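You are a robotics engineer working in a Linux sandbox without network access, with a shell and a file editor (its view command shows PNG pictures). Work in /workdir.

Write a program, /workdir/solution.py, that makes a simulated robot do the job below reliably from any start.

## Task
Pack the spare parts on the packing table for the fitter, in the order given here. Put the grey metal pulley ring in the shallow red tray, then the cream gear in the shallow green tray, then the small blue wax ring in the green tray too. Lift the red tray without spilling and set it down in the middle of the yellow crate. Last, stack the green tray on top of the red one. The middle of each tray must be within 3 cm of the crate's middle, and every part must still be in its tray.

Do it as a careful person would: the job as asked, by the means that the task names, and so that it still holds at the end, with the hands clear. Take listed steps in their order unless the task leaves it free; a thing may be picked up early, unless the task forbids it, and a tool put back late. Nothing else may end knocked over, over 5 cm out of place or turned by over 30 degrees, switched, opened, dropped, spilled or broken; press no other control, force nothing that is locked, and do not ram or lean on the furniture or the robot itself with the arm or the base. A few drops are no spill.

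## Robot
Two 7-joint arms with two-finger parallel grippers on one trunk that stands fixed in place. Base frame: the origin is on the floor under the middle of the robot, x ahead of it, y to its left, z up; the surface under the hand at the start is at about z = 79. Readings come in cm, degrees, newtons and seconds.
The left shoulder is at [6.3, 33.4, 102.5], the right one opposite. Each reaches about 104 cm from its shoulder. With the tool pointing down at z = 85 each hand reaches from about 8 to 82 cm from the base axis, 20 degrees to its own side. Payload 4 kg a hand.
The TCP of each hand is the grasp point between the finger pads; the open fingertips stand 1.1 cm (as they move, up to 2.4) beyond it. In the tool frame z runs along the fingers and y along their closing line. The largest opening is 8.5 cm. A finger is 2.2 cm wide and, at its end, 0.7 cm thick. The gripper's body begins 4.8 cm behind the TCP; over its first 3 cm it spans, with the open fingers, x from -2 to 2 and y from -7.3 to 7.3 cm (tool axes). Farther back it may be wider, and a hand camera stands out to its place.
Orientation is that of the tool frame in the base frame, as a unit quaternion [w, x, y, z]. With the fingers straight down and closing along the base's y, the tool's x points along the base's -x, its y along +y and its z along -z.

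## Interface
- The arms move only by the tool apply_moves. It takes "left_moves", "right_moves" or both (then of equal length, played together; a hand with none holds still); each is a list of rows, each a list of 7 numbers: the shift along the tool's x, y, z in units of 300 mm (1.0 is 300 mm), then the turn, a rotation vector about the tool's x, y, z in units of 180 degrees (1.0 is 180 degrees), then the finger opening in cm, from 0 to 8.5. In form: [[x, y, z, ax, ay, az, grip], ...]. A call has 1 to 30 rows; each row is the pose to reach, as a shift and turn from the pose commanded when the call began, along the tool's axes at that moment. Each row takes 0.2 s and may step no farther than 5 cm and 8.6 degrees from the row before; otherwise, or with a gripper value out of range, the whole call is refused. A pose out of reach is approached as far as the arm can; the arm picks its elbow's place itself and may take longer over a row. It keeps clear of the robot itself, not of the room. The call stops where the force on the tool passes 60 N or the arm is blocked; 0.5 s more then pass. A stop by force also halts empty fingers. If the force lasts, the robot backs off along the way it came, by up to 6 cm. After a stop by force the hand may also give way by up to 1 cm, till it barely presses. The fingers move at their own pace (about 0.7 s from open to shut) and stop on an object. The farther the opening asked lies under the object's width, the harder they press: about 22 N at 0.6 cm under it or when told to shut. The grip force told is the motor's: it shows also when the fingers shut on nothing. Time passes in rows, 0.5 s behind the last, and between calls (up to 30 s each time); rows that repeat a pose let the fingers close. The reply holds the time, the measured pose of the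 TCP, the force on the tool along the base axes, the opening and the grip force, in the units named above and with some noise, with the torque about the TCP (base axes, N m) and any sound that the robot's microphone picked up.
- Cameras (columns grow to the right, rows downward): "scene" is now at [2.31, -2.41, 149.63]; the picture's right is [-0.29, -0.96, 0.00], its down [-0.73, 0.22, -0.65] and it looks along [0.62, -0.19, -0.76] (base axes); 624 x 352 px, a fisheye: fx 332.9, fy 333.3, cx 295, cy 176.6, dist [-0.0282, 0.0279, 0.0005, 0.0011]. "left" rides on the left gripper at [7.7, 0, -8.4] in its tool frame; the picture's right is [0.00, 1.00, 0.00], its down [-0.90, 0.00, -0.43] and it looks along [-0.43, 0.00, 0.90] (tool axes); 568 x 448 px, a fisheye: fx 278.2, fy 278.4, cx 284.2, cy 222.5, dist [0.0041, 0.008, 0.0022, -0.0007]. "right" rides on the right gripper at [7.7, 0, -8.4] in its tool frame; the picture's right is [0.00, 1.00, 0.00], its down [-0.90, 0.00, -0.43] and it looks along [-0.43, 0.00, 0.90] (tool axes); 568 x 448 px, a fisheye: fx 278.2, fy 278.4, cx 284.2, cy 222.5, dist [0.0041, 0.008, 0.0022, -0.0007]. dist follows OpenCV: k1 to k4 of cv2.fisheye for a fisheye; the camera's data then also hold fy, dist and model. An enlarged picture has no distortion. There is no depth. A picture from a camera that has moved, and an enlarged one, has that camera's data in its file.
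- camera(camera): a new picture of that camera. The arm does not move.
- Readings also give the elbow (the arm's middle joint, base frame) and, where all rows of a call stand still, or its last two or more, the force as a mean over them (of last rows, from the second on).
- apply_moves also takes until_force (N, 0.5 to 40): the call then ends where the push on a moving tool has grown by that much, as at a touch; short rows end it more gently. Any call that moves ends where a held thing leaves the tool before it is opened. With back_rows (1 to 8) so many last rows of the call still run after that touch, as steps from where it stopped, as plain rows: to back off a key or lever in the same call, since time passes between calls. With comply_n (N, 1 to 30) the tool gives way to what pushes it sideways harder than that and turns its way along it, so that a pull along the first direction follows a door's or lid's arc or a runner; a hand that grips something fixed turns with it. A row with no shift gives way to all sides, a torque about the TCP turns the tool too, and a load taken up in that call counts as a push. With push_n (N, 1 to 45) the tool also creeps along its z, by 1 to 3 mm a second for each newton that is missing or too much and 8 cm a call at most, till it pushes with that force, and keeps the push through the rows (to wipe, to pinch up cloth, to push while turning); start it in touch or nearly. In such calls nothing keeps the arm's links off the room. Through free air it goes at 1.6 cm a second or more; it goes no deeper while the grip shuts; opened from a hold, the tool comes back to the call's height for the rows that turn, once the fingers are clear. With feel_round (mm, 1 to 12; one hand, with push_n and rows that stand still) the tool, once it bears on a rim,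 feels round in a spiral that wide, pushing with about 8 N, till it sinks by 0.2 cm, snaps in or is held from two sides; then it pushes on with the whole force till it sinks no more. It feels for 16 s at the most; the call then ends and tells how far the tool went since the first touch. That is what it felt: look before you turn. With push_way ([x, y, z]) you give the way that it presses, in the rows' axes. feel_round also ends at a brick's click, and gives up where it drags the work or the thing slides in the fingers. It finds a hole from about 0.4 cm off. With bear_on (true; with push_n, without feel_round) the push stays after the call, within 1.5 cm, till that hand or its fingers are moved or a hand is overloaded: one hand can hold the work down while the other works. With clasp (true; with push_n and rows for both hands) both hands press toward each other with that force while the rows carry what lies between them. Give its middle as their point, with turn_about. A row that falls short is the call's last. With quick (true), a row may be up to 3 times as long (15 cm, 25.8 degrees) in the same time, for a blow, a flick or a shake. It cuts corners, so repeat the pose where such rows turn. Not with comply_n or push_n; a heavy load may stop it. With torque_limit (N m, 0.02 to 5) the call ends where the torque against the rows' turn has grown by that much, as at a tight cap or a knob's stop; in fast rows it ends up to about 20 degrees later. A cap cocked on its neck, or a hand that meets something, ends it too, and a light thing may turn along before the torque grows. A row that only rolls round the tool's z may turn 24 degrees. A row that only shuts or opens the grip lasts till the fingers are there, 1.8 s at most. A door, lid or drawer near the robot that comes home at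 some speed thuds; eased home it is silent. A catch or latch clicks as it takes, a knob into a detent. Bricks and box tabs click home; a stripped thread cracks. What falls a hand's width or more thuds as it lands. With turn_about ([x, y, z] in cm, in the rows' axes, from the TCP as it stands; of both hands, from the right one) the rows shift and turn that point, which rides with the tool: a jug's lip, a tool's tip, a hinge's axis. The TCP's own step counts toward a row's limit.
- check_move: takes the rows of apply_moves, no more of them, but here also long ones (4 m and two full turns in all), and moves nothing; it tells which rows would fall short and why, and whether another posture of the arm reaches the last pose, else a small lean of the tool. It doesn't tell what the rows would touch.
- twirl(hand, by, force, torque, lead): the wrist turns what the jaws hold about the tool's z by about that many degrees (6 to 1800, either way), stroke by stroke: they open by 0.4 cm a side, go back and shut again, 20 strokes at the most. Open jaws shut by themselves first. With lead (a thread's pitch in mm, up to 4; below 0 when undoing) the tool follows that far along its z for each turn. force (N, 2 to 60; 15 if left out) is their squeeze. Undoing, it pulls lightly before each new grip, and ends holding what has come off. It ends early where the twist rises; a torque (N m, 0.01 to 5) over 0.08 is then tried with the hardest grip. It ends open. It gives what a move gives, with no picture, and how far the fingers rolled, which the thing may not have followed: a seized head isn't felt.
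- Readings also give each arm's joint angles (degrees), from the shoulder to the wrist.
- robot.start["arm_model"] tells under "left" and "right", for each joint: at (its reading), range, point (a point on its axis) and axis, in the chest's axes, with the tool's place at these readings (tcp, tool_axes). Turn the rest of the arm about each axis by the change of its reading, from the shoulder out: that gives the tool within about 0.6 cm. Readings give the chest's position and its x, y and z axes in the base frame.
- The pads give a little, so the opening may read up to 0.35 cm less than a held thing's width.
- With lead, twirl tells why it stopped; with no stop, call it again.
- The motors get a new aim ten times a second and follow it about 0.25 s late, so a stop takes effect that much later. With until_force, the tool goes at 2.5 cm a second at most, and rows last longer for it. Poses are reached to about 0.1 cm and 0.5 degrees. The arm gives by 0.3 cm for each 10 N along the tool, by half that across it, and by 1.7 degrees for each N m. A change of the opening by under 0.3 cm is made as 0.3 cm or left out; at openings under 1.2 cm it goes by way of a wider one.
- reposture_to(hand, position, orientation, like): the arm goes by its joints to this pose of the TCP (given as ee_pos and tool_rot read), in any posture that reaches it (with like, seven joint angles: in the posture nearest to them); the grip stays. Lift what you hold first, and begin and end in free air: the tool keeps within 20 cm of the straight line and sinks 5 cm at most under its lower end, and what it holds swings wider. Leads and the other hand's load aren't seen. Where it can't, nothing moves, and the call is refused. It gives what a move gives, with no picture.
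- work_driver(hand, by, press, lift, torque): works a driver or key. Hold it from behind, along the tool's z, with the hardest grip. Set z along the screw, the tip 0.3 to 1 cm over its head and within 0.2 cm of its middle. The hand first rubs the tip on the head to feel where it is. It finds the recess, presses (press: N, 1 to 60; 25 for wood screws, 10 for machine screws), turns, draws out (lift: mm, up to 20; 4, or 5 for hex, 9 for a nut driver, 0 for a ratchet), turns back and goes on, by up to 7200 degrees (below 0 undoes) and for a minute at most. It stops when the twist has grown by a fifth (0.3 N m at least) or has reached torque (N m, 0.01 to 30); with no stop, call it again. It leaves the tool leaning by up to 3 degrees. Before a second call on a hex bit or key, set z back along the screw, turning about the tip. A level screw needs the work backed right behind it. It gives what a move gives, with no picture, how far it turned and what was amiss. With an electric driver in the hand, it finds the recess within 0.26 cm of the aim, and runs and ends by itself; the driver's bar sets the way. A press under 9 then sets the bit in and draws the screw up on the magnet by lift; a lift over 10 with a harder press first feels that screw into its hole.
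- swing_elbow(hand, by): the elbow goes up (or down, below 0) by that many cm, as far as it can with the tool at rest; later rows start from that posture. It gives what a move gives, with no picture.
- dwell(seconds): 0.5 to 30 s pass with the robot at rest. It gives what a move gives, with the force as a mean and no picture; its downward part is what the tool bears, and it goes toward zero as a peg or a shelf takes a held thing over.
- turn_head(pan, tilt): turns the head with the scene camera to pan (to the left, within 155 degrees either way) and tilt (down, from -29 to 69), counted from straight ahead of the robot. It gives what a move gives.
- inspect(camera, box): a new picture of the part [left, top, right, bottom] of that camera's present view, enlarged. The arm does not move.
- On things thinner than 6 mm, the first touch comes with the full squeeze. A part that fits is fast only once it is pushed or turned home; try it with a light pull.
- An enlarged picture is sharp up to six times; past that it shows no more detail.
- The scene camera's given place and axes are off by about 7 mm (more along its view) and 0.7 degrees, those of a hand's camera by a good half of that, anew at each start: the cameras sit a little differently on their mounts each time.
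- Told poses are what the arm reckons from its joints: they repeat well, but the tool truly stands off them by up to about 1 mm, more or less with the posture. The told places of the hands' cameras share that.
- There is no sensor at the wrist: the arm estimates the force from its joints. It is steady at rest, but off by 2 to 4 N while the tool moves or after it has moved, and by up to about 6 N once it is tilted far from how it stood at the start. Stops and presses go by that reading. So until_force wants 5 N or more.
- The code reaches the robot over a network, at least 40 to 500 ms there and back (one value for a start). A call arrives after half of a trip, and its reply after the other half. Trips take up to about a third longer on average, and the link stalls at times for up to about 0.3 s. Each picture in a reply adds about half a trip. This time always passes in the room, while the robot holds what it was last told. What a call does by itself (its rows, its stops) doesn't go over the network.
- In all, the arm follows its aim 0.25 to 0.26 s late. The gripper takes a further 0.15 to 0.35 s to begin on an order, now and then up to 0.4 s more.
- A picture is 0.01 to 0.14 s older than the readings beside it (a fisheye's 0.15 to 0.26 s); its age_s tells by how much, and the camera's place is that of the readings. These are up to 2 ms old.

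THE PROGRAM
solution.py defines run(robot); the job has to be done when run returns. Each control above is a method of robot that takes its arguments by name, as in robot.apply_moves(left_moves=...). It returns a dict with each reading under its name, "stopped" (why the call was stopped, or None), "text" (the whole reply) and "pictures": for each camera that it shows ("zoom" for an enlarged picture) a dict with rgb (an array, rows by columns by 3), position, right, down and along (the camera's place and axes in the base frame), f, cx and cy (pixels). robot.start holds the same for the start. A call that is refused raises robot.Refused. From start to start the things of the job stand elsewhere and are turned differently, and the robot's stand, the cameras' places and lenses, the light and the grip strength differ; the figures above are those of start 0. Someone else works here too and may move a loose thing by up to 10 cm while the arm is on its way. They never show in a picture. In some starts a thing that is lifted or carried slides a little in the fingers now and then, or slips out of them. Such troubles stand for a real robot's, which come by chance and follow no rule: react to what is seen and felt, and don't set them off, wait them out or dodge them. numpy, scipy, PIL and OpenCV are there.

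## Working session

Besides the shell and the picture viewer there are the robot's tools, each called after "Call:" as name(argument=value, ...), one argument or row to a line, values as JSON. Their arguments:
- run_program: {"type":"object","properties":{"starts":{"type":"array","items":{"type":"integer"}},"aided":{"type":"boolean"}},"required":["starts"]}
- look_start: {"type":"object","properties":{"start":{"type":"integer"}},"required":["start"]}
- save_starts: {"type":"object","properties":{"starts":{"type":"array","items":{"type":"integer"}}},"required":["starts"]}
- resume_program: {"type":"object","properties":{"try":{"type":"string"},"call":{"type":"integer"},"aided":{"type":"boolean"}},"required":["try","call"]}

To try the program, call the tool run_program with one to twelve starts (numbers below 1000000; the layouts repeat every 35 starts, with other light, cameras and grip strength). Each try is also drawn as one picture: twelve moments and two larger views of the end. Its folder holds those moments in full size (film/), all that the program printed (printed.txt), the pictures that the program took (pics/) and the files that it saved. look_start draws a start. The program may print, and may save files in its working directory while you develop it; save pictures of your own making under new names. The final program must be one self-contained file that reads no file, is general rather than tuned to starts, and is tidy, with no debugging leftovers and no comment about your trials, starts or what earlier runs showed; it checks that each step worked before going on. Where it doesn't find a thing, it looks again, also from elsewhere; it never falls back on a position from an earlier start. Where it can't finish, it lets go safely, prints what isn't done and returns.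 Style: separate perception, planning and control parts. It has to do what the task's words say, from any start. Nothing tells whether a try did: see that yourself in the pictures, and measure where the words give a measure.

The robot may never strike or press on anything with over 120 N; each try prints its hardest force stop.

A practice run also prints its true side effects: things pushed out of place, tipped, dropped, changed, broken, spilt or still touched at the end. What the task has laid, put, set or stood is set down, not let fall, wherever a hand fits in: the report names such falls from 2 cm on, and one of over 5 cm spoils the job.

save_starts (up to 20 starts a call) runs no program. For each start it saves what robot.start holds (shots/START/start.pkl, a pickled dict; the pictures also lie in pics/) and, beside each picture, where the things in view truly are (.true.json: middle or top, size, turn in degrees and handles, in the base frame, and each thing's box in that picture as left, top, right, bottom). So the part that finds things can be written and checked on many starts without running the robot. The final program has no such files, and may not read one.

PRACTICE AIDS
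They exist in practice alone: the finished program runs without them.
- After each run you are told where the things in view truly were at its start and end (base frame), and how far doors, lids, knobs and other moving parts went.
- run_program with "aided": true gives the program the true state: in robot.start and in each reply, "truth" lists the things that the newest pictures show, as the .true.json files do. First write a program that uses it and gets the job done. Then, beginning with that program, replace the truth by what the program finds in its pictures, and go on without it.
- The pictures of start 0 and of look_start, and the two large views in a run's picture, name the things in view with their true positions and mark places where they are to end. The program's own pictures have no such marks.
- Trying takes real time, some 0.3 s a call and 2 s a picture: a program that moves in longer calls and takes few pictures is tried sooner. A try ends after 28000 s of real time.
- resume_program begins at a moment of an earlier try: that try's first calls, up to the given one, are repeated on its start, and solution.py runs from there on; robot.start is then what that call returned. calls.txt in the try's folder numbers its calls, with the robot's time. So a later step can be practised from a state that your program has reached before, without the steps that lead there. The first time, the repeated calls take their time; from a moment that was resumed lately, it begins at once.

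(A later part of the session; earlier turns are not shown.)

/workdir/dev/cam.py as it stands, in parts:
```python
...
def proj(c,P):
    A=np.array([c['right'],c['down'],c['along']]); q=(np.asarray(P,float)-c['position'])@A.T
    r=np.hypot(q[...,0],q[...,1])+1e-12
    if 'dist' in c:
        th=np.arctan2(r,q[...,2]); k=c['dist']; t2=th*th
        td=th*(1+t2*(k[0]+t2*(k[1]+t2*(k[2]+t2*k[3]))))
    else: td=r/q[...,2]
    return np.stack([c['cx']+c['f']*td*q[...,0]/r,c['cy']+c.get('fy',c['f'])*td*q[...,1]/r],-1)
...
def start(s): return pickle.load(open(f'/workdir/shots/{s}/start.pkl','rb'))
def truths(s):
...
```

```bash
mkdir -p /workdir/src; cd /workdir; cat > src/a_head.py <<'E'
"""Packs three spare parts into two trays and stacks the trays in the crate.

Lengths are in cm and angles in degrees, in the robot's base frame. The file has five parts:
the things of the job, perception, planning, control, and the job that ties them together.
"""
import itertools
from collections import Counter
from dataclasses import dataclass

import cv2
import numpy as np
from scipy.optimize import least_squares
from scipy.spatial import cKDTree
from scipy.spatial.transform import Rotation

# ======================================================================================
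# Geometry and the things of the job
# ======================================================================================

TABLE_Z = 79.0
WORK_AREA = ((14.0, 122.0), (-100.0, 100.0))   # the x and y ranges in which things are sought
UP = np.array([0.0, 0.0, 1.0])
HANDS = ("left", "right")


def turn(vector):
    """The rotation matrix of a rotation vector."""
    return cv2.Rodrigues(np.radians(np.asarray(vector, float)))[0]


def turn_vector(matrix):
    return Rotation.from_matrix(matrix).as_rotvec(degrees=True)


def wrap(angle, period=360.0):
    return (angle + period / 2) % period - period / 2


def length(vectors):
    return np.linalg.norm(vectors, axis=-1)


class Pose:
    """A rigid placement: a position p and a rotation matrix R."""

    def __init__(self, p=(0, 0, 0), R=np.eye(3)):
        self.p = np.asarray(p, float)
        self.R = np.asarray(R, float)

    @classmethod
    def level(cls, x, y, z, heading):
        return cls((x, y, z), turn((0, 0, heading)))

    def __matmul__(self, other):
        return Pose(self.place(other.p), self.R @ other.R)

    def inverse(self):
        return Pose(-self.p @ self.R, self.R.T)

    def place(self, points):
        return np.asarray(points) @ self.R.T + self.p

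    def local(self, points):
        return (np.asarray(points) - self.p) @ self.R

    def nudged(self, change):
        """This pose after a shift and a turn (six numbers) along its own axes."""
        return self @ Pose(change[:3], turn(change[3:]))

    def raised(self, by):
        return Pose(self.p + by * UP, self.R)

    @property
    def heading(self):
        """The turn about the vertical, told by the pose's y axis."""
        return np.degrees(np.arctan2(-self.R[0, 1], self.R[1, 1]))

    @property
    def tilt(self):
        return np.degrees(np.arccos(min(1.0, abs(self.R[2, 2]))))


WALL, LIP, LIP_DEPTH = 0.4, 0.8, 0.8   # of trays and crate; the floor is as thick as the wall


@dataclass(frozen=True)
class Box:
    """An open box with a lip round its top. Its pose is the middle of its underside, x along it."""
    name: str
    half: tuple       # half the length and the width over the walls
    height: float
    colour: object    # tells its pixels from their red, green and blue, with the table as white

    @property
    def profile(self):
        """The corners of a wall's cross-section that can form the outline: (outward, up)."""
        return np.array([(LIP - 0.06, self.height - 0.06), (LIP - 0.06, self.height - LIP_DEPTH), (0, 0.05)])


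@dataclass(frozen=True)
class Part:
    """A round part that lies flat. Its place is the middle of its underside."""
    name: str
    radius: float
    height: float
    circles: tuple    # radii of the edges on its top
    face: tuple       # the radii between which its colour shows
    hole: float       # radius of a hole that looks dark, if it has one
    colour: tuple     # brightness, warmth and tint of the face, with the table as white
    tray: Box
    spot: float       # how far from the middle of its tray it is laid


RED = Box("red tray", (10.0, 7.0), 3.5, lambda r, g, b: (r > 0.2) & (np.maximum(g, b) < 0.29 * r))
GREEN = Box("green tray", (10.0, 7.0), 3.5, lambda r, g, b: (g > 0.15) & (r < 0.45 * g) & (b < 0.7 * g))
CRATE = Box("yellow crate", (20.0, 13.0), 10.0,
            lambda r, g, b: (r > 0.3) & (g > 0.55 * r) & (g < r) & (b < 0.35 * g))
BOXES = (CRATE, RED, GREEN)

PULLEY = Part("pulley ring", 4.0, 2.0, (3.9, 2.2), (2.6, 3.5), 0.0, (0.70, -0.08, 0.0), RED, 0.0)
GEAR = Part("gear", 3.0, 2.2, (1.6, 0.8), (1.1, 2.4), 0.6, (0.84, 0.14, 0.02), GREEN, 3.0)
WAX = Part("wax ring", 2.0, 1.6, (1.95, 0.6), (0.9, 1.6), 0.45, (0.88, -0.33, 0.02), GREEN, 3.9)
PARTS = (PULLEY, GEAR, WAX)

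E
cat > src/b_see.py <<'E'

# ======================================================================================
# Perception
# ======================================================================================

def disc(radius):
    size = 2 * int(round(radius)) + 1
    return cv2.getStructuringElement(cv2.MORPH_ELLIPSE, (size, size))


def grown(mask, radius):
    return cv2.dilate(mask.astype(np.uint8), disc(radius)) > 0


def sample(image, pixels):
    """The image's values at a grid of pixel positions; zero outside it."""
    return cv2.remap(image, pixels.astype(np.float32), None, cv2.INTER_LINEAR)


def plane_grid(area, z, step):
    """Points on a level plane; rows run along x and columns along y."""
    x, y = np.meshgrid(*(np.arange(low, high, step) for low, high in area), indexing="ij")
    return np.stack([x, y, np.full_like(x, z)], axis=-1)


def area_around(point, half):
    return [(point[0] - half, point[0] + half), (point[1] - half, point[1] + half)]


class Camera:
    """What is learnt about one camera: its colour cast and how it really sits on its mount."""

    def __init__(self, name):
        self.name = name
        self.cast = None
        self.mount = np.zeros(6)
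        self.spread = np.repeat((0.7, 0.7) if name == "scene" else (0.4, 0.4), 3)
        self.calibrated = False


class View:
    """One picture, balanced so that the table is white, with its camera's geometry."""

    def __init__(self, camera, picture, limbs):
        self.camera = camera
        self.told = Pose(picture["position"], Rotation.from_matrix(
            np.array([picture["right"], picture["down"], picture["along"]]).T).as_matrix())
        self.focal = np.array([picture["f"], picture.get("fy", picture["f"])])
        self.centre = np.array([picture["cx"], picture["cy"]])
        self.angles = np.linspace(0, 1.5, 600)
        if "dist" in picture:
            self.radii = self.angles * np.polyval([*picture["dist"][::-1], 1], self.angles ** 2)
        else:
            self.radii = np.tan(self.angles)
        raw = np.asarray(picture["rgb"], np.float32)
        self.size = np.array(raw.shape[1::-1])
        on_limbs = self._cover(limbs)
        self.rgb = self._balance(raw, on_limbs)
        smooth = cv2.GaussianBlur(self.rgb, (0, 0), 0.8)
        self.brightness = smooth.max(axis=2)
        self.saturation = 1 - smooth.min(axis=2) / (self.brightness + 1e-3)
        self.hidden = on_limbs | (cv2.morphologyEx((self.brightness < 0.2).astype(np.uint8), cv2.MORPH_OPEN, disc(4)) > 0)
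        self.masks = {box: box.colour(*np.moveaxis(smooth, 2, 0)) for box in BOXES}
        self._outlines = {}

    @property
    def pose(self):
        return self.told.nudged(self.camera.mount)

    def project(self, points):
        local = self.pose.local(points)
        off_axis = length(local[..., :2]) + 1e-9
        radius = np.interp(np.arctan2(off_axis, local[..., 2]), self.angles, self.radii)
        return self.centre + self.focal * local[..., :2] * (radius / off_axis)[..., None]

    def rays(self, pixels):
        """Unit directions, in the camera's axes, of the rays through these pixels."""
        flat = (pixels - self.centre) / self.focal
        radius = length(flat) + 1e-9
        angle = np.interp(radius, self.radii, self.angles)
        return np.concatenate([flat * (np.sin(angle) / radius)[..., None], np.cos(angle)[..., None]], axis=-1)

    def on_plane(self, pixels, z):
        pose = self.pose
        rays = self.rays(pixels) @ pose.R.T
        return pose.p + rays * ((z - pose.p[2]) / np.minimum(rays[..., 2], -1e-3))[..., None]

    def lookup(self, mask, pixels):
        """A mask's values at pixel positions; False outside the picture."""
        index = np.round(pixels).astype(int)
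        inside = np.all((index >= 0) & (index < self.size), axis=-1)
        index = np.clip(index, 0, self.size - 1)
        return inside & mask[index[..., 1], index[..., 0]]

    def shows(self, points):
        return self.lookup(~self.hidden, self.project(points))

    def _cover(self, balls):
        """The pixels that a set of balls (x, y, z, radius) covers."""
        mask = np.zeros(self.size[::-1], np.uint8)
        local = self.pose.local(balls[:, :3])
        for ball, pixel, ahead, distance in zip(balls, self.project(balls[:, :3]), local[:, 2], length(local)):
            if ahead > 0 and distance > 1.5 * ball[3]:
                radius = 1.1 * self.focal[0] * np.arcsin(ball[3] / distance)
                cv2.circle(mask, tuple(int(v) for v in pixel), int(radius), 1, -1)
        return mask > 0

    def _balance(self, raw, on_limbs):
        """Takes out the camera's colour cast, which stays, and its exposure, which varies."""
        pixels = self.project(plane_grid(((26, 100), (-65, 65)), TABLE_Z, 1.0)).reshape(-1, 2)
        columns, rows = np.round(pixels[self.lookup(~on_limbs, pixels)]).astype(int).T
        colours = raw[rows, columns] if len(rows) > 200 else raw[::8, ::8].reshape(-1, 3)
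        if self.camera.cast is None:
            pale = colours[(colours.min(axis=1) > 0.68 * colours.max(axis=1)) & (colours.min(axis=1) > 70)]
            if (pale.max(axis=1) < 245).sum() > 100:
                pale = pale[pale.max(axis=1) < 245]
            white = np.median(pale, axis=0) if len(pale) else np.ones(3)
            self.camera.cast = (white / white.mean()).astype(np.float32)
        levels = (colours / self.camera.cast).max(axis=1)
        white = np.percentile(levels[levels >= 0.3 * levels.max()], 70)
        return raw / self.camera.cast / np.float32(white)

    def outline(self, box):
        """Rays, in the camera's axes, to the border of the patch that has the box's colour."""
        if box not in self._outlines:
            self._outlines[box] = self.rays(self._border(self._patch(box)))
        return self._outlines[box]

    def _patch(self, box):
        """The largest blob of the box's colour over the table, with the blobs that lie close by."""
        mask = cv2.morphologyEx(self.masks[box].astype(np.uint8), cv2.MORPH_OPEN, disc(1))
        _, labels, stats, middles = cv2.connectedComponentsWithStats(mask)
        places = self.on_plane(middles, TABLE_Z + box.height / 2)[:, :2]
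        low, high = np.array(WORK_AREA).T
        areas = stats[:, cv2.CC_STAT_AREA] * np.all((places > low) & (places < high), axis=1)
        areas[0] = 0
        near = length(places - places[areas.argmax()]) < 1.8 * box.half[0]
        return (near & (areas > max(60, 0.03 * areas.max())))[labels].astype(np.uint8)

    def _border(self, patch):
        """Points on a patch's outer border, to a fraction of a pixel, where nothing hides it."""
        contours, _ = cv2.findContours(patch, cv2.RETR_EXTERNAL, cv2.CHAIN_APPROX_NONE)
        if not contours:
            return np.zeros((0, 2))
        points = np.concatenate(contours)[:, 0]
        points = points[::max(1, len(points) // 300)]
        soft = cv2.GaussianBlur(cv2.drawContours(np.zeros(patch.shape, np.float32), contours, -1, 1, -1), (0, 0), 2)
        normals = -np.stack([cv2.Sobel(soft, -1, 1, 0), cv2.Sobel(soft, -1, 0, 1)], -1)[points[:, 1], points[:, 0]]
        normals /= length(normals)[:, None] + 1e-9
        steps = np.arange(-1.5, 4.1, 0.25)
        tracks = points[:, None] + steps[:, None] * normals[:, None]
        colours = sample(self.rgb, tracks)
        contrast = colours[:, 0] - colours[:, -1]
        share = np.einsum("nsc,nc->ns", colours - colours[:, -1:], contrast) / (length(contrast)[:, None] ** 2 + 1e-6)
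        crossing = steps[0] + 0.25 * (np.clip((share - 0.5) * 4 + 0.5, 0, 1).sum(axis=1) - 0.5)
        clear = self.lookup(~grown(self.hidden, 2), tracks).all(axis=1) & (length(contrast) > 0.3)
        return (points + crossing[:, None] * normals)[clear]


# ---- trays and crate: their outline is fitted to the border of their colour ----

SIDES = np.array([(1, 0), (-1, 0), (0, 1), (0, -1)])


def side_gaps(box, pose, eye, rays):
    """How far each ray passes outside each of the box's four sides, and the angle that 1 cm spans there."""
    origin, rays = pose.local(eye.p), rays @ (eye.R.T @ pose.R)
    fall = np.minimum(rays[:, 2], -1e-3)
    outward, heights = box.profile.T
    ranges = (heights[:, None] - origin[2]) / fall
    across = rays[:, :2] @ SIDES.T
    gaps = SIDES @ origin[:2] + ranges[..., None] * across - np.repeat(box.half, 2) - outward[:, None, None]
    return gaps.min(axis=0), -fall[:, None] / np.hypot(fall[:, None], across) / ranges[0][:, None]


def outline_errors(box, pose, view, eye=None):
    """How many pixels each border point lies outside the box's outline, and by which side it lies."""
    gaps, scale = side_gaps(box, pose, eye or view.pose, view.outline(box))
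    errors = gaps * scale * view.focal[0]
    return errors.max(axis=1), errors.argmax(axis=1)


def softened(errors, scale):
    """Errors whose squares grow ever more slowly beyond the scale, so that stray points count little."""
    return np.sign(errors) * scale * np.sqrt(np.log1p((errors / scale) ** 2))


def fit_box(box, pose, views, spread):
    """The pose that fits the views best; spread tells how freely each of its six numbers may change."""
    spread = np.asarray(spread, float)
    free = spread > 0

    def changed(values):
        change = np.zeros(6)
        change[free] = values * spread[free]
        return pose.nudged(change)

    def residuals(values, scale):
        errors = [softened(outline_errors(box, changed(values), view)[0], scale) for view in views]
        return np.concatenate([*errors, 2 * values])

    values = np.zeros(free.sum())
    for scale in (4.0, 0.8):
        values = least_squares(residuals, values, args=(scale,), method="lm", max_nfev=25 * (len(values) + 1)).x
    return changed(values)


def guess_box(box, view, z):
    """A rough level pose: for each heading the box is pushed up against the border of its colour."""
    eye, best = view.pose, (-np.inf, None)
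    for heading in range(0, 180, 3):
        frame = Pose.level(0, 0, z, heading)
        gaps, _ = side_gaps(box, frame, eye, view.outline(box))
        reach = np.percentile(gaps, 97, axis=0)
        for x, y in itertools.product((reach[0], -reach[1]), (reach[2], -reach[3])):
            errors = (gaps - SIDES @ (x, y)).max(axis=1)
            score = np.exp(-(errors / 0.6) ** 2).sum() - 2 * (errors > 1.0).sum()
            if score > best[0]:
                best = score, frame @ Pose((x, y, 0))
    return best[1]


class Sighting:
    """How well a box's pose agrees with one view."""

    def __init__(self, box, pose, view):
        self.box, self.pose, self.view = box, pose, view
        self.range = length(pose.p - view.pose.p)
        errors, sides = outline_errors(box, pose, view)
        tolerance = 1.5 if view.camera.calibrated else 2.5
        on_edge = np.abs(errors) < tolerance
        self.score = on_edge.mean() - 2 * (errors > 2 * tolerance).mean()
        rays = view.outline(box) @ view.pose.R.T
        drop = (pose.p[2] + box.height - view.pose.p[2]) / np.minimum(rays[:, 2], -1e-3)
        rim = pose.local(view.pose.p + rays * drop[:, None])
        self.seen = np.array([len(np.unique(np.round(rim[on_edge & (sides == side), 1 - side // 2])))
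                              for side in range(4)])   # cm of each side that lie on the border

    @property
    def fits(self):
        return self.score > 0.45 and self.seen.sum() >= 10

    @property
    def pinned(self):
        """An end and a flank are seen, so that the box cannot slide either way."""
        return self.fits and min(self.seen[:2].max(), self.seen[2:].max()) >= 5

    @property
    def certain(self):
        """Enough is seen to tell the box's length from its width, too."""
        return self.pinned and ((self.seen >= 5).sum() >= 3 or self.seen.max() > 2 * self.box.half[1] + 4)


ON_A_SURFACE = (10, 10, 0, 0, 0, 30)


def sight_box(box, view, z, expected=None):
    """Finds a box that stands level at height z. A part of it will do where it was expected."""
    if len(view.outline(box)) < 30:
        return None
    fresh = Sighting(box, fit_box(box, guess_box(box, view, z), [view], ON_A_SURFACE), view)
    if expected is not None:
        followed = Sighting(box, fit_box(box, expected, [view], (1, 1, 0, 0, 0, 3)), view)
        if followed.pinned and followed.score > fresh.score - 0.1 and length(followed.pose.p - expected.p) < 3:
            return followed
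    return fresh if fresh.certain else None


def calibrate(sightings):
    """Finds the cameras' mounts and the boxes' poses that let all sightings agree; returns the poses."""
    cameras = list({s.view.camera: None for s in sightings})
    poses = {s.box: s.pose for s in sorted(sightings, key=lambda s: -s.range)}

    def unpacked(values):
        mounts = {camera: values[6 * i:6 * i + 6] * camera.spread for i, camera in enumerate(cameras)}
        shifts = values[6 * len(cameras):].reshape(-1, 3)
        return mounts, {box: poses[box].nudged((x, y, 0, 0, 0, a)) for box, (x, y, a) in zip(poses, shifts)}

    def residuals(values, scale):
        mounts, boxes = unpacked(values)
        errors = [outline_errors(s.box, boxes[s.box], s.view, s.view.told.nudged(mounts[s.view.camera]))[0]
                  for s in sightings]
        return np.concatenate([softened(np.concatenate(errors), scale), 4 * values[:6 * len(cameras)]])

    values = np.zeros(6 * len(cameras) + 3 * len(poses))
    for scale in (5.0, 0.8):
        values = least_squares(residuals, values, args=(scale,), method="lm", max_nfev=12 * (len(values) + 1)).x
    mounts, poses = unpacked(values)
    for camera, mount in mounts.items():
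        camera.mount, camera.calibrated = mount, True
    return poses


# ---- the parts: round edges of known size about a face of known colour ----

def part_scores(part, view, grid, step):
    """For each point of a grid at the height of the part's top: how much it looks like the part's middle."""
    pixels = view.project(grid)
    image = sample(view.rgb, pixels)
    visible = view.lookup(~view.hidden, pixels).astype(np.float32)
    reach = np.arange(-int(part.radius / step) - 3, int(part.radius / step) + 4) * step
    x, y = np.meshgrid(reach, reach, indexing="ij")
    radius, angle = np.hypot(x, y), np.arctan2(y, x)

    def mean(values, weights, phase=1):
        return cv2.filter2D(values, -1, (weights * phase / weights.sum()).astype(np.float32))

    blur = max(step, 0.18 if part is GEAR else 0.07)
    smooth = cv2.GaussianBlur(image, (0, 0), 0.8 * blur / step)
    along_x, along_y = (slope * (blur / step) for slope in np.gradient(smooth, axis=(0, 1)))
    usable = cv2.erode(visible, disc(2 * blur / step))
    weight = usable / ((along_x ** 2 + along_y ** 2).sum(axis=2) + 0.04 ** 2)
    even, odd = (along_x ** 2 - along_y ** 2).sum(axis=2) * weight, 2 * (along_x * along_y).sum(axis=2) * weight
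    rings = [np.exp(-0.5 * ((radius - circle) / blur) ** 2) for circle in part.circles]
    roundness = np.mean([mean(even, ring, np.cos(2 * angle)) + mean(odd, ring, np.sin(2 * angle)) for ring in rings], axis=0)

    on_face = (radius > part.face[0]) & (radius < part.face[1])
    red, green, blue = np.moveaxis(mean(image, on_face), 2, 0)
    level = (red + green + blue) / 3 + 1e-3
    brightness, warmth, tint = part.colour
    mismatch = (((level - brightness) / 0.25) ** 2 + (((red - blue) / level - warmth) / (0.08 + 0.3 * abs(warmth))) ** 2
                + (((green - (red + blue) / 2) / level - tint) / 0.12) ** 2)
    score = np.maximum(roundness, 0) * np.exp(-0.5 * mismatch)
    if part.hole:
        score *= np.clip((1 - mean(image.mean(axis=2), radius < part.hole) / level) / 0.25, 0, 1)
    return score * (mean(visible, on_face) > 0.7)


def best_match(part, view, area, floor_z, step):
    """The likeliest place of the part within an area, on a floor at floor_z, and its score."""
    margin = part.radius + 3 * step
    grid = plane_grid([(low - margin, high + margin) for low, high in area], floor_z + part.height, step)
    inner = (slice(int(margin / step), -int(margin / step)),) * 2
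    scores, grid = part_scores(part, view, grid, step)[inner], grid[inner]
    index = np.unravel_index(scores.argmax(), scores.shape)
    return grid[index] - part.height * UP, float(scores[index])

E
cat > dev/tsee.py <<'E'
import sys,time; sys.path.insert(0,'dev')
from cam import start,truths
exec(open('src/a_head.py').read()+open('src/b_see.py').read())
np.set_printoptions(precision=2,suppress=True,linewidth=200)
def limbs(d,skip):
    B=[]
    for h,sg in (('left',1),('right',-1)):
        q=d[h+'_tool_rot']; R=Rotation.from_quat([*q[1:],q[0]]).as_matrix(); p=np.array(d[h+'_ee_pos'])
        S=np.array([6,33*sg,102.5]); W=p-31*R[:,2]
        pts=[S-[0,0,14],S,np.array(d[h+'_elbow'])]+([W,p-4*R[:,2]] if h!=skip else [])
        for a,b in zip(pts,pts[1:]):
            for t in np.linspace(0,1,12): B.append([*(a+(b-a)*t),6.5])
    return np.array(B)
KEY={RED:'red',GREEN:'green',CRATE:'crate',PULLEY:'pulley',GEAR:'gear',WAX:'wax'}
if __name__=='__main__':
    E={}; tb=0; 
    for s in range(80):
        d=start(s); T=truths(s)
        for cn,pic in d['pictures'].items():
            v=View(Camera(cn),pic,limbs(d,cn))
            for b in BOXES:
                t=time.time(); r=sight_box(b,v,79); tb+=time.time()-t
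                xy,yaw=T[KEY[b]]
                if r is None: E.setdefault((cn,b.name,'none'),[]).append(s); continue
                e=length(r.pose.p[:2]-xy); a=abs(wrap(r.pose.heading-yaw,180))
                E.setdefault((cn,b.name),[]).append((e,a,r.score))
                if e>3.5 or a>4: print('BAD',s,cn,b.name,round(e,1),round(a,1),round(r.score,2),r.seen,round(r.range))
    for k,v in sorted(E.items()):
        print(k,len(v), v[:20] if len(k)==3 else np.percentile(v,[0,50,100],axis=0).T.ravel())
    print(tb/720)
E
python3 dev/tsee.py
```

```text
BAD 13 scene red tray 3.6 0.7 0.99 [14 15 18 23] 110
BAD 17 left green tray 7.9 0.2 0.61 [15  0 10 19] 76
BAD 18 scene red tray 3.9 1.0 0.85 [16  8 23 20] 97
BAD 52 left green tray 3.5 0.0 0.92 [13 15 24 24] 70
BAD 78 right red tray 3.6 0.2 0.98 [ 0 16  8 16] 86
('left', 'green tray') 40 [0.18 0.69 7.93 0.   0.28 1.48 0.61 0.93 0.97]
('left', 'green tray', 'none') 40 [4, 5, 6, 10, 12, 14, 16, 18, 19, 20, 22, 24, 25, 26, 27, 28, 29, 31, 38, 39]
('left', 'red tray') 80 [0.08 0.49 1.46 0.   0.2  0.81 0.52 0.97 1.  ]
('left', 'yellow crate') 66 [0.1  0.39 1.13 0.   0.34 1.55 0.54 0.92 1.  ]
('left', 'yellow crate', 'none') 14 [5, 12, 22, 24, 25, 27, 31, 38, 52, 59, 60, 62, 63, 66]
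('right', 'green tray') 80 [0.07 0.46 1.28 0.   0.22 2.59 0.53 1.   1.  ]
('right', 'red tray') 21 [0.12 0.62 3.56 0.08 0.4  1.19 0.64 0.94 0.98]
('right', 'red tray', 'none') 59 [0, 1, 2, 3, 4, 5, 6, 7, 8, 9, 10, 11, 13, 14, 15, 16, 17, 19, 21, 22]
('right', 'yellow crate') 70 [0.02 0.4  1.61 0.   0.25 0.98 0.49 0.84 1.  ]
('right', 'yellow crate', 'none') 10 [5, 15, 19, 28, 35, 45, 53, 59, 63, 79]
('scene', 'green tray') 73 [0.24 1.2  3.13 0.02 0.4  2.75 0.82 0.99 1.  ]
('scene', 'green tray', 'none') 7 [5, 15, 43, 58, 64, 70, 78]
('scene', 'red tray') 80 [0.2  1.15 3.89 0.02 0.31 1.44 0.75 0.99 1.  ]
('scene', 'yellow crate') 77 [0.14 0.89 2.84 0.01 0.35 1.82 0.51 0.92 1.  ]
('scene', 'yellow crate', 'none') 3 [5, 18, 53]
0.02882633474138048
```

```bash
cd /workdir; cat > dev/tparts.py <<'E'
import sys; sys.path.insert(0,'dev')
from tsee import *
E={}; tb=0
for s in range(80):
    d=start(s); T=truths(s)
    for cn,pic in d['pictures'].items():
        v=View(Camera(cn),pic,limbs(d,cn))
        for p in PARTS:
            step=0.3 if cn=='scene' else 0.2
            area=WORK_AREA if cn=='scene' else area_around(v.pose.p,35)
            t=time.time()
            g=plane_grid(area,79+p.height,step); sc=part_scores(p,v,g,step); tb+=time.time()-t
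            dist=length(g[...,:2]-T[KEY[p]][0])
            a=np.linspace(0,6.28,12); ring=np.c_[T[KEY[p]][0][0]+p.radius*np.cos(a),T[KEY[p]][0][1]+p.radius*np.sin(a),0*a+81]
            vis=v.shows(ring).all() and not v.lookup(v.masks[CRATE],v.project(ring)).any() and dist.min()<1 and (cn=='scene' or length(ring[0,:2]-v.pose.p[:2])<30)
            if vis: E.setdefault((cn=='scene',p.name,'true'),[]).append((sc[dist<4].max(),s))
            f=np.where(dist>5,sc,0); i=np.unravel_index(f.argmax(),f.shape)
            E.setdefault((cn=='scene',p.name,'false'),[]).append((f.max(),s,*g[i][:2]))
for k,v in sorted(E.items()):
    v=np.array(sorted(v,reverse=k[2]=='false')); print(k,len(v),np.percentile(v[:,0],[0,5,50,95,100]), v[:4].round(2).tolist())
print(tb/720)
E
python3 dev/tparts.py
```

```text
(False, 'gear', 'false') 160 [0.03 0.04 0.08 0.16 0.3 ] [[0.3, 39.0, 51.1, 28.36], [0.28, 74.0, 51.75, 27.7], [0.24, 4.0, 51.48, 28.71], [0.2, 7.0, 65.62, 45.31]]
(False, 'gear', 'true') 19 [0.64 0.65 0.7  0.72 0.73] [[0.64, 16.0], [0.65, 2.0], [0.66, 59.0], [0.67, 51.0]]
(False, 'pulley ring', 'false') 160 [0.07 0.09 0.2  0.29 0.32] [[0.32, 14.0, 29.55, -13.08], [0.31, 7.0, 29.99, -5.84], [0.3, 41.0, 25.5, -36.38], [0.3, 69.0, 31.08, -17.5]]
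(False, 'pulley ring', 'true') 5 [0.64 0.64 0.64 0.65 0.65] [[0.64, 32.0], [0.64, 36.0], [0.64, 1.0], [0.64, 71.0]]
(False, 'wax ring', 'false') 160 [0.01 0.01 0.03 0.06 0.09] [[0.09, 39.0, 70.9, 76.76], [0.09, 28.0, 67.49, 83.01], [0.08, 70.0, 81.43, 8.52], [0.07, 4.0, 71.28, 77.71]]
(False, 'wax ring', 'true') 82 [0.54 0.72 0.76 0.81 0.82] [[0.54, 39.0], [0.71, 75.0], [0.71, 38.0], [0.71, 23.0]]
(True, 'gear', 'false') 80 [0.09 0.1  0.17 0.22 0.26] [[0.26, 13.0, 68.0, 53.6], [0.24, 10.0, 62.3, 49.7], [0.24, 18.0, 76.4, 47.3], [0.23, 35.0, 116.0, 23.3]]
(True, 'gear', 'true') 56 [0.37 0.4  0.49 0.58 0.62] [[0.37, 29.0], [0.38, 32.0], [0.39, 75.0], [0.4, 72.0]]
(True, 'pulley ring', 'false') 80 [0.22 0.23 0.26 0.33 0.53] [[0.53, 18.0, 89.6, 51.5], [0.52, 5.0, 89.9, 31.4], [0.51, 53.0, 89.9, 50.6], [0.35, 56.0, 41.6, -56.8]]
(True, 'pulley ring', 'true') 57 [0.21 0.38 0.59 0.73 0.75] [[0.21, 18.0], [0.35, 19.0], [0.38, 53.0], [0.38, 25.0]]
(True, 'wax ring', 'false') 80 [0.03 0.12 0.28 0.36 0.4 ] [[0.4, 25.0, 95.6, 57.8], [0.38, 31.0, 93.5, 57.2], [0.38, 54.0, 99.2, -11.5], [0.36, 24.0, 109.4, -32.5]]
(True, 'wax ring', 'true') 70 [0.64 0.65 0.7  0.75 0.76] [[0.64, 61.0], [0.64, 1.0], [0.65, 6.0], [0.65, 75.0]]
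0.10245362983809578
```

```bash
cd /workdir; cat > dev/t.py <<'E'
import sys; sys.path.insert(0,'dev')
from tsee import *
ims=[]
for s,cn in [(0,'scene'),(13,'scene'),(46,'scene'),(0,'right'),(5,'right'),(6,'left'),(4,'left'),(21,'right'),(33,'right')]:
    d=start(s); v=View(Camera(cn),d['pictures'][cn],limbs(d,cn))
    r,g,b=np.moveaxis(cv2.GaussianBlur(v.rgb,(0,0),0.8),2,0)
    im=np.clip(v.rgb*200,0,255).astype(np.uint8)
    boxes=grown(np.any(list(v.masks.values()),axis=0),3)
    st=(v.saturation>0.58)&(v.brightness>0.3)&~boxes&~v.hidden
    st=cv2.morphologyEx(st.astype(np.uint8),cv2.MORPH_OPEN,disc(1))>0
    bare=(v.saturation<0.2)&(v.brightness>0.5)&~v.hidden
    im[st]=(255,0,255); im[bare]=(im[bare]*[0.8,1,0.8]).astype(np.uint8); im[v.hidden]=(0,0,120)
    M=np.zeros((448,624,3),np.uint8); M[:im.shape[0],:im.shape[1]]=im; ims.append(M)
cv2.imwrite('dev/g.png',np.vstack([np.hstack(ims[i:i+3]) for i in (0,3,6)])[:,:,::-1])
E
python3 dev/t.py
```

```text
(no output)
```

View /workdir/dev/g.png

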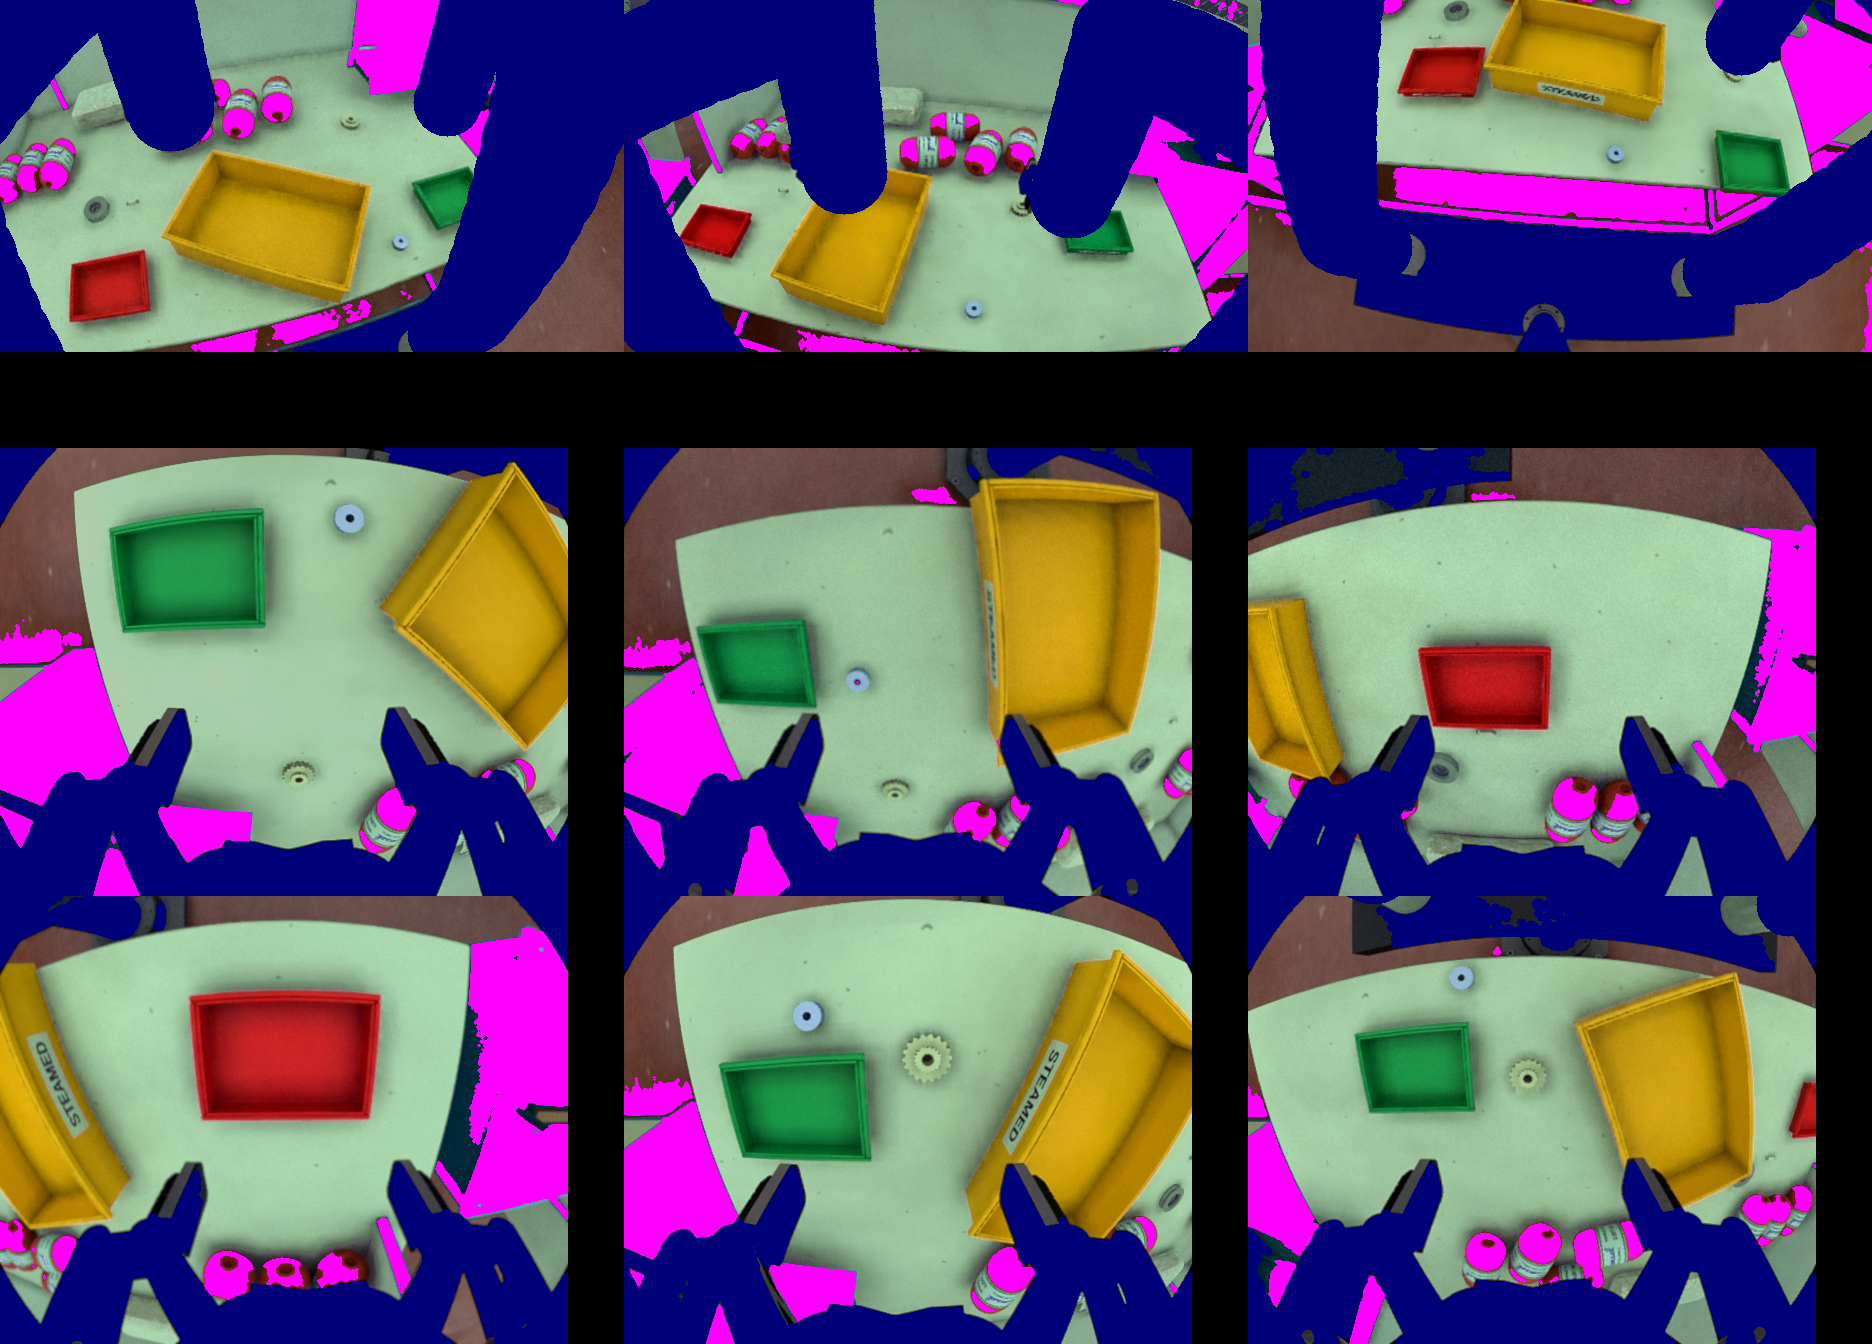

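```bash
cd /workdir && ls -la . src dev runs && cat src/a_head.py
```

```text
.:
total 40
drwxr-xr-x  8 agent agent 4096 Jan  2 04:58 .
drwxr-xr-x 22 root  root  4096 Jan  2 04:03 ..
drwxr-xr-x  2 agent agent 4096 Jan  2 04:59 dev
drwxr-xr-x  2 agent agent 4096 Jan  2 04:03 pics
drwxr-xr-x  4 agent agent 4096 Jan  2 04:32 runs
drwxr-xr-x 82 agent agent 4096 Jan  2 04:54 shots
-rw-r--r--  1 agent agent 4509 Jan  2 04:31 solution.py
drwxr-xr-x  2 agent agent 4096 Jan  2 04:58 src
drwxr-xr-x  3 agent agent 4096 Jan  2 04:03 start0

dev:
total 24176
drwxr-xr-x 2 agent agent    4096 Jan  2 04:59 .
drwxr-xr-x 8 agent agent    4096 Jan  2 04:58 ..
-rw-r--r-- 1 agent agent    1719 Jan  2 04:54 cam.py
-rw-r--r-- 1 agent agent    1325 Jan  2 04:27 e1.py
-rw-r--r-- 1 agent agent    2327 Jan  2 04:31 e2.py
-rw-r--r-- 1 agent agent 2200746 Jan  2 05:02 g.png
-rw-r--r-- 1 agent agent     567 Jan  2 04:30 grid.py
-rw-r--r-- 1 agent agent    2182 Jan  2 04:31 lib0.py
-rw-r--r-- 1 agent agent 3834103 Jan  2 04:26 m0.png
-rw-r--r-- 1 agent agent 3955472 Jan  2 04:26 m1.png
-rw-r--r-- 1 agent agent 4036344 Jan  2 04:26 m2.png
-rw-r--r-- 1 agent agent 3228012 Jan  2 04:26 m3.png
-rw-r--r-- 1 agent agent 3264952 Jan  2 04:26 m4.png
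-rw-r--r-- 1 agent agent     937 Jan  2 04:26 mont.py
-rw-r--r-- 1 agent agent 1458586 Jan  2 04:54 p_gear.png
-rw-r--r-- 1 agent agent 1464439 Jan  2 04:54 p_pulley.png
-rw-r--r-- 1 agent agent 1237530 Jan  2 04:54 p_wax.png
-rw-r--r-- 1 agent agent     879 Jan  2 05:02 t.py
-rw-r--r-- 1 agent agent     567 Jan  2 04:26 table.py
-rw-r--r-- 1 agent agent    1230 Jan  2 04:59 tparts.py
-rw-r--r-- 1 agent agent    1540 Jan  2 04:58 tsee.py

runs:
total 16
drwxr-xr-x 4 agent agent 4096 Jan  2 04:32 .
drwxr-xr-x 8 agent agent 4096 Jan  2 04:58 ..
drwxr-xr-x 4 agent agent 4096 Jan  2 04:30 003_start0
drwxr-xr-x 4 agent agent 4096 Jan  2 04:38 004_start0

src:
total 32
drwxr-xr-x 2 agent agent  4096 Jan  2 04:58 .
drwxr-xr-x 8 agent agent  4096 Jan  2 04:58 ..
-rw-r--r-- 1 agent agent  4328 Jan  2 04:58 a_head.py
-rw-r--r-- 1 agent agent 16256 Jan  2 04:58 b_see.py
"""Packs three spare parts into two trays and stacks the trays in the crate.

Lengths are in cm and angles in degrees, in the robot's base frame. The file has five parts:
the things of the job, perception, planning, control, and the job that ties them together.
"""
import itertools
from collections import Counter
from dataclasses import dataclass

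import cv2
import numpy as np
from scipy.optimize import least_squares
from scipy.spatial import cKDTree
from scipy.spatial.transform import Rotation

# ======================================================================================
# Geometry and the things of the job
# ======================================================================================

TABLE_Z = 79.0
WORK_AREA = ((14.0, 122.0), (-100.0, 100.0))   # the x and y ranges in which things are sought
UP = np.array([0.0, 0.0, 1.0])
HANDS = ("left", "right")


def turn(vector):
    """The rotation matrix of a rotation vector."""
    return cv2.Rodrigues(np.radians(np.asarray(vector, float)))[0]


def turn_vector(matrix):
    return Rotation.from_matrix(matrix).as_rotvec(degrees=True)


def wrap(angle, period=360.0):
    return (angle + period / 2) % period - period / 2


def length(vectors):
    return np.linalg.norm(vectors, axis=-1)


class Pose:
    """A rigid placement: a position p and a rotation matrix R."""

    def __init__(self, p=(0, 0, 0), R=np.eye(3)):
        self.p = np.asarray(p, float)
        self.R = np.asarray(R, float)

    @classmethod
    def level(cls, x, y, z, heading):
        return cls((x, y, z), turn((0, 0, heading)))

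    def __matmul__(self, other):
        return Pose(self.place(other.p), self.R @ other.R)

    def inverse(self):
        return Pose(-self.p @ self.R, self.R.T)

    def place(self, points):
        return np.asarray(points) @ self.R.T + self.p

    def local(self, points):
        return (np.asarray(points) - self.p) @ self.R

    def nudged(self, change):
        """This pose after a shift and a turn (six numbers) along its own axes."""
        return self @ Pose(change[:3], turn(change[3:]))

    def raised(self, by):
        return Pose(self.p + by * UP, self.R)

    @property
    def heading(self):
        """The turn about the vertical, told by the pose's y axis."""
        return np.degrees(np.arctan2(-self.R[0, 1], self.R[1, 1]))

    @property
    def tilt(self):
        return np.degrees(np.arccos(min(1.0, abs(self.R[2, 2]))))


WALL, LIP, LIP_DEPTH = 0.4, 0.8, 0.8   # of trays and crate; the floor is as thick as the wall


@dataclass(frozen=True)
class Box:
    """An open box with a lip round its top. Its pose is the middle of its underside, x along it."""
    name: str
    half: tuple       # half the length and the width over the walls
    height: float
    colour: object    # tells its pixels from their red, green and blue, with the table as white

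    @property
    def profile(self):
        """The corners of a wall's cross-section that can form the outline: (outward, up)."""
        return np.array([(LIP - 0.06, self.height - 0.06), (LIP - 0.06, self.height - LIP_DEPTH), (0, 0.05)])


@dataclass(frozen=True)
class Part:
    """A round part that lies flat. Its place is the middle of its underside."""
    name: str
    radius: float
    height: float
    circles: tuple    # radii of the edges on its top
    face: tuple       # the radii between which its colour shows
    hole: float       # radius of a hole that looks dark, if it has one
    colour: tuple     # brightness, warmth and tint of the face, with the table as white
    tray: Box
    spot: float       # how far from the middle of its tray it is laid


RED = Box("red tray", (10.0, 7.0), 3.5, lambda r, g, b: (r > 0.2) & (np.maximum(g, b) < 0.29 * r))
GREEN = Box("green tray", (10.0, 7.0), 3.5, lambda r, g, b: (g > 0.15) & (r < 0.45 * g) & (b < 0.7 * g))
CRATE = Box("yellow crate", (20.0, 13.0), 10.0,
            lambda r, g, b: (r > 0.3) & (g > 0.55 * r) & (g < r) & (b < 0.35 * g))
BOXES = (CRATE, RED, GREEN)

PULLEY = Part("pulley ring", 4.0, 2.0, (3.9, 2.2), (2.6, 3.5), 0.0, (0.70, -0.08, 0.0), RED, 0.0)
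GEAR = Part("gear", 3.0, 2.2, (1.6, 0.8), (1.1, 2.4), 0.6, (0.84, 0.14, 0.02), GREEN, 3.0)
WAX = Part("wax ring", 2.0, 1.6, (1.95, 0.6), (0.9, 1.6), 0.45, (0.88, -0.33, 0.02), GREEN, 3.9)
PARTS = (PULLEY, GEAR, WAX)
```

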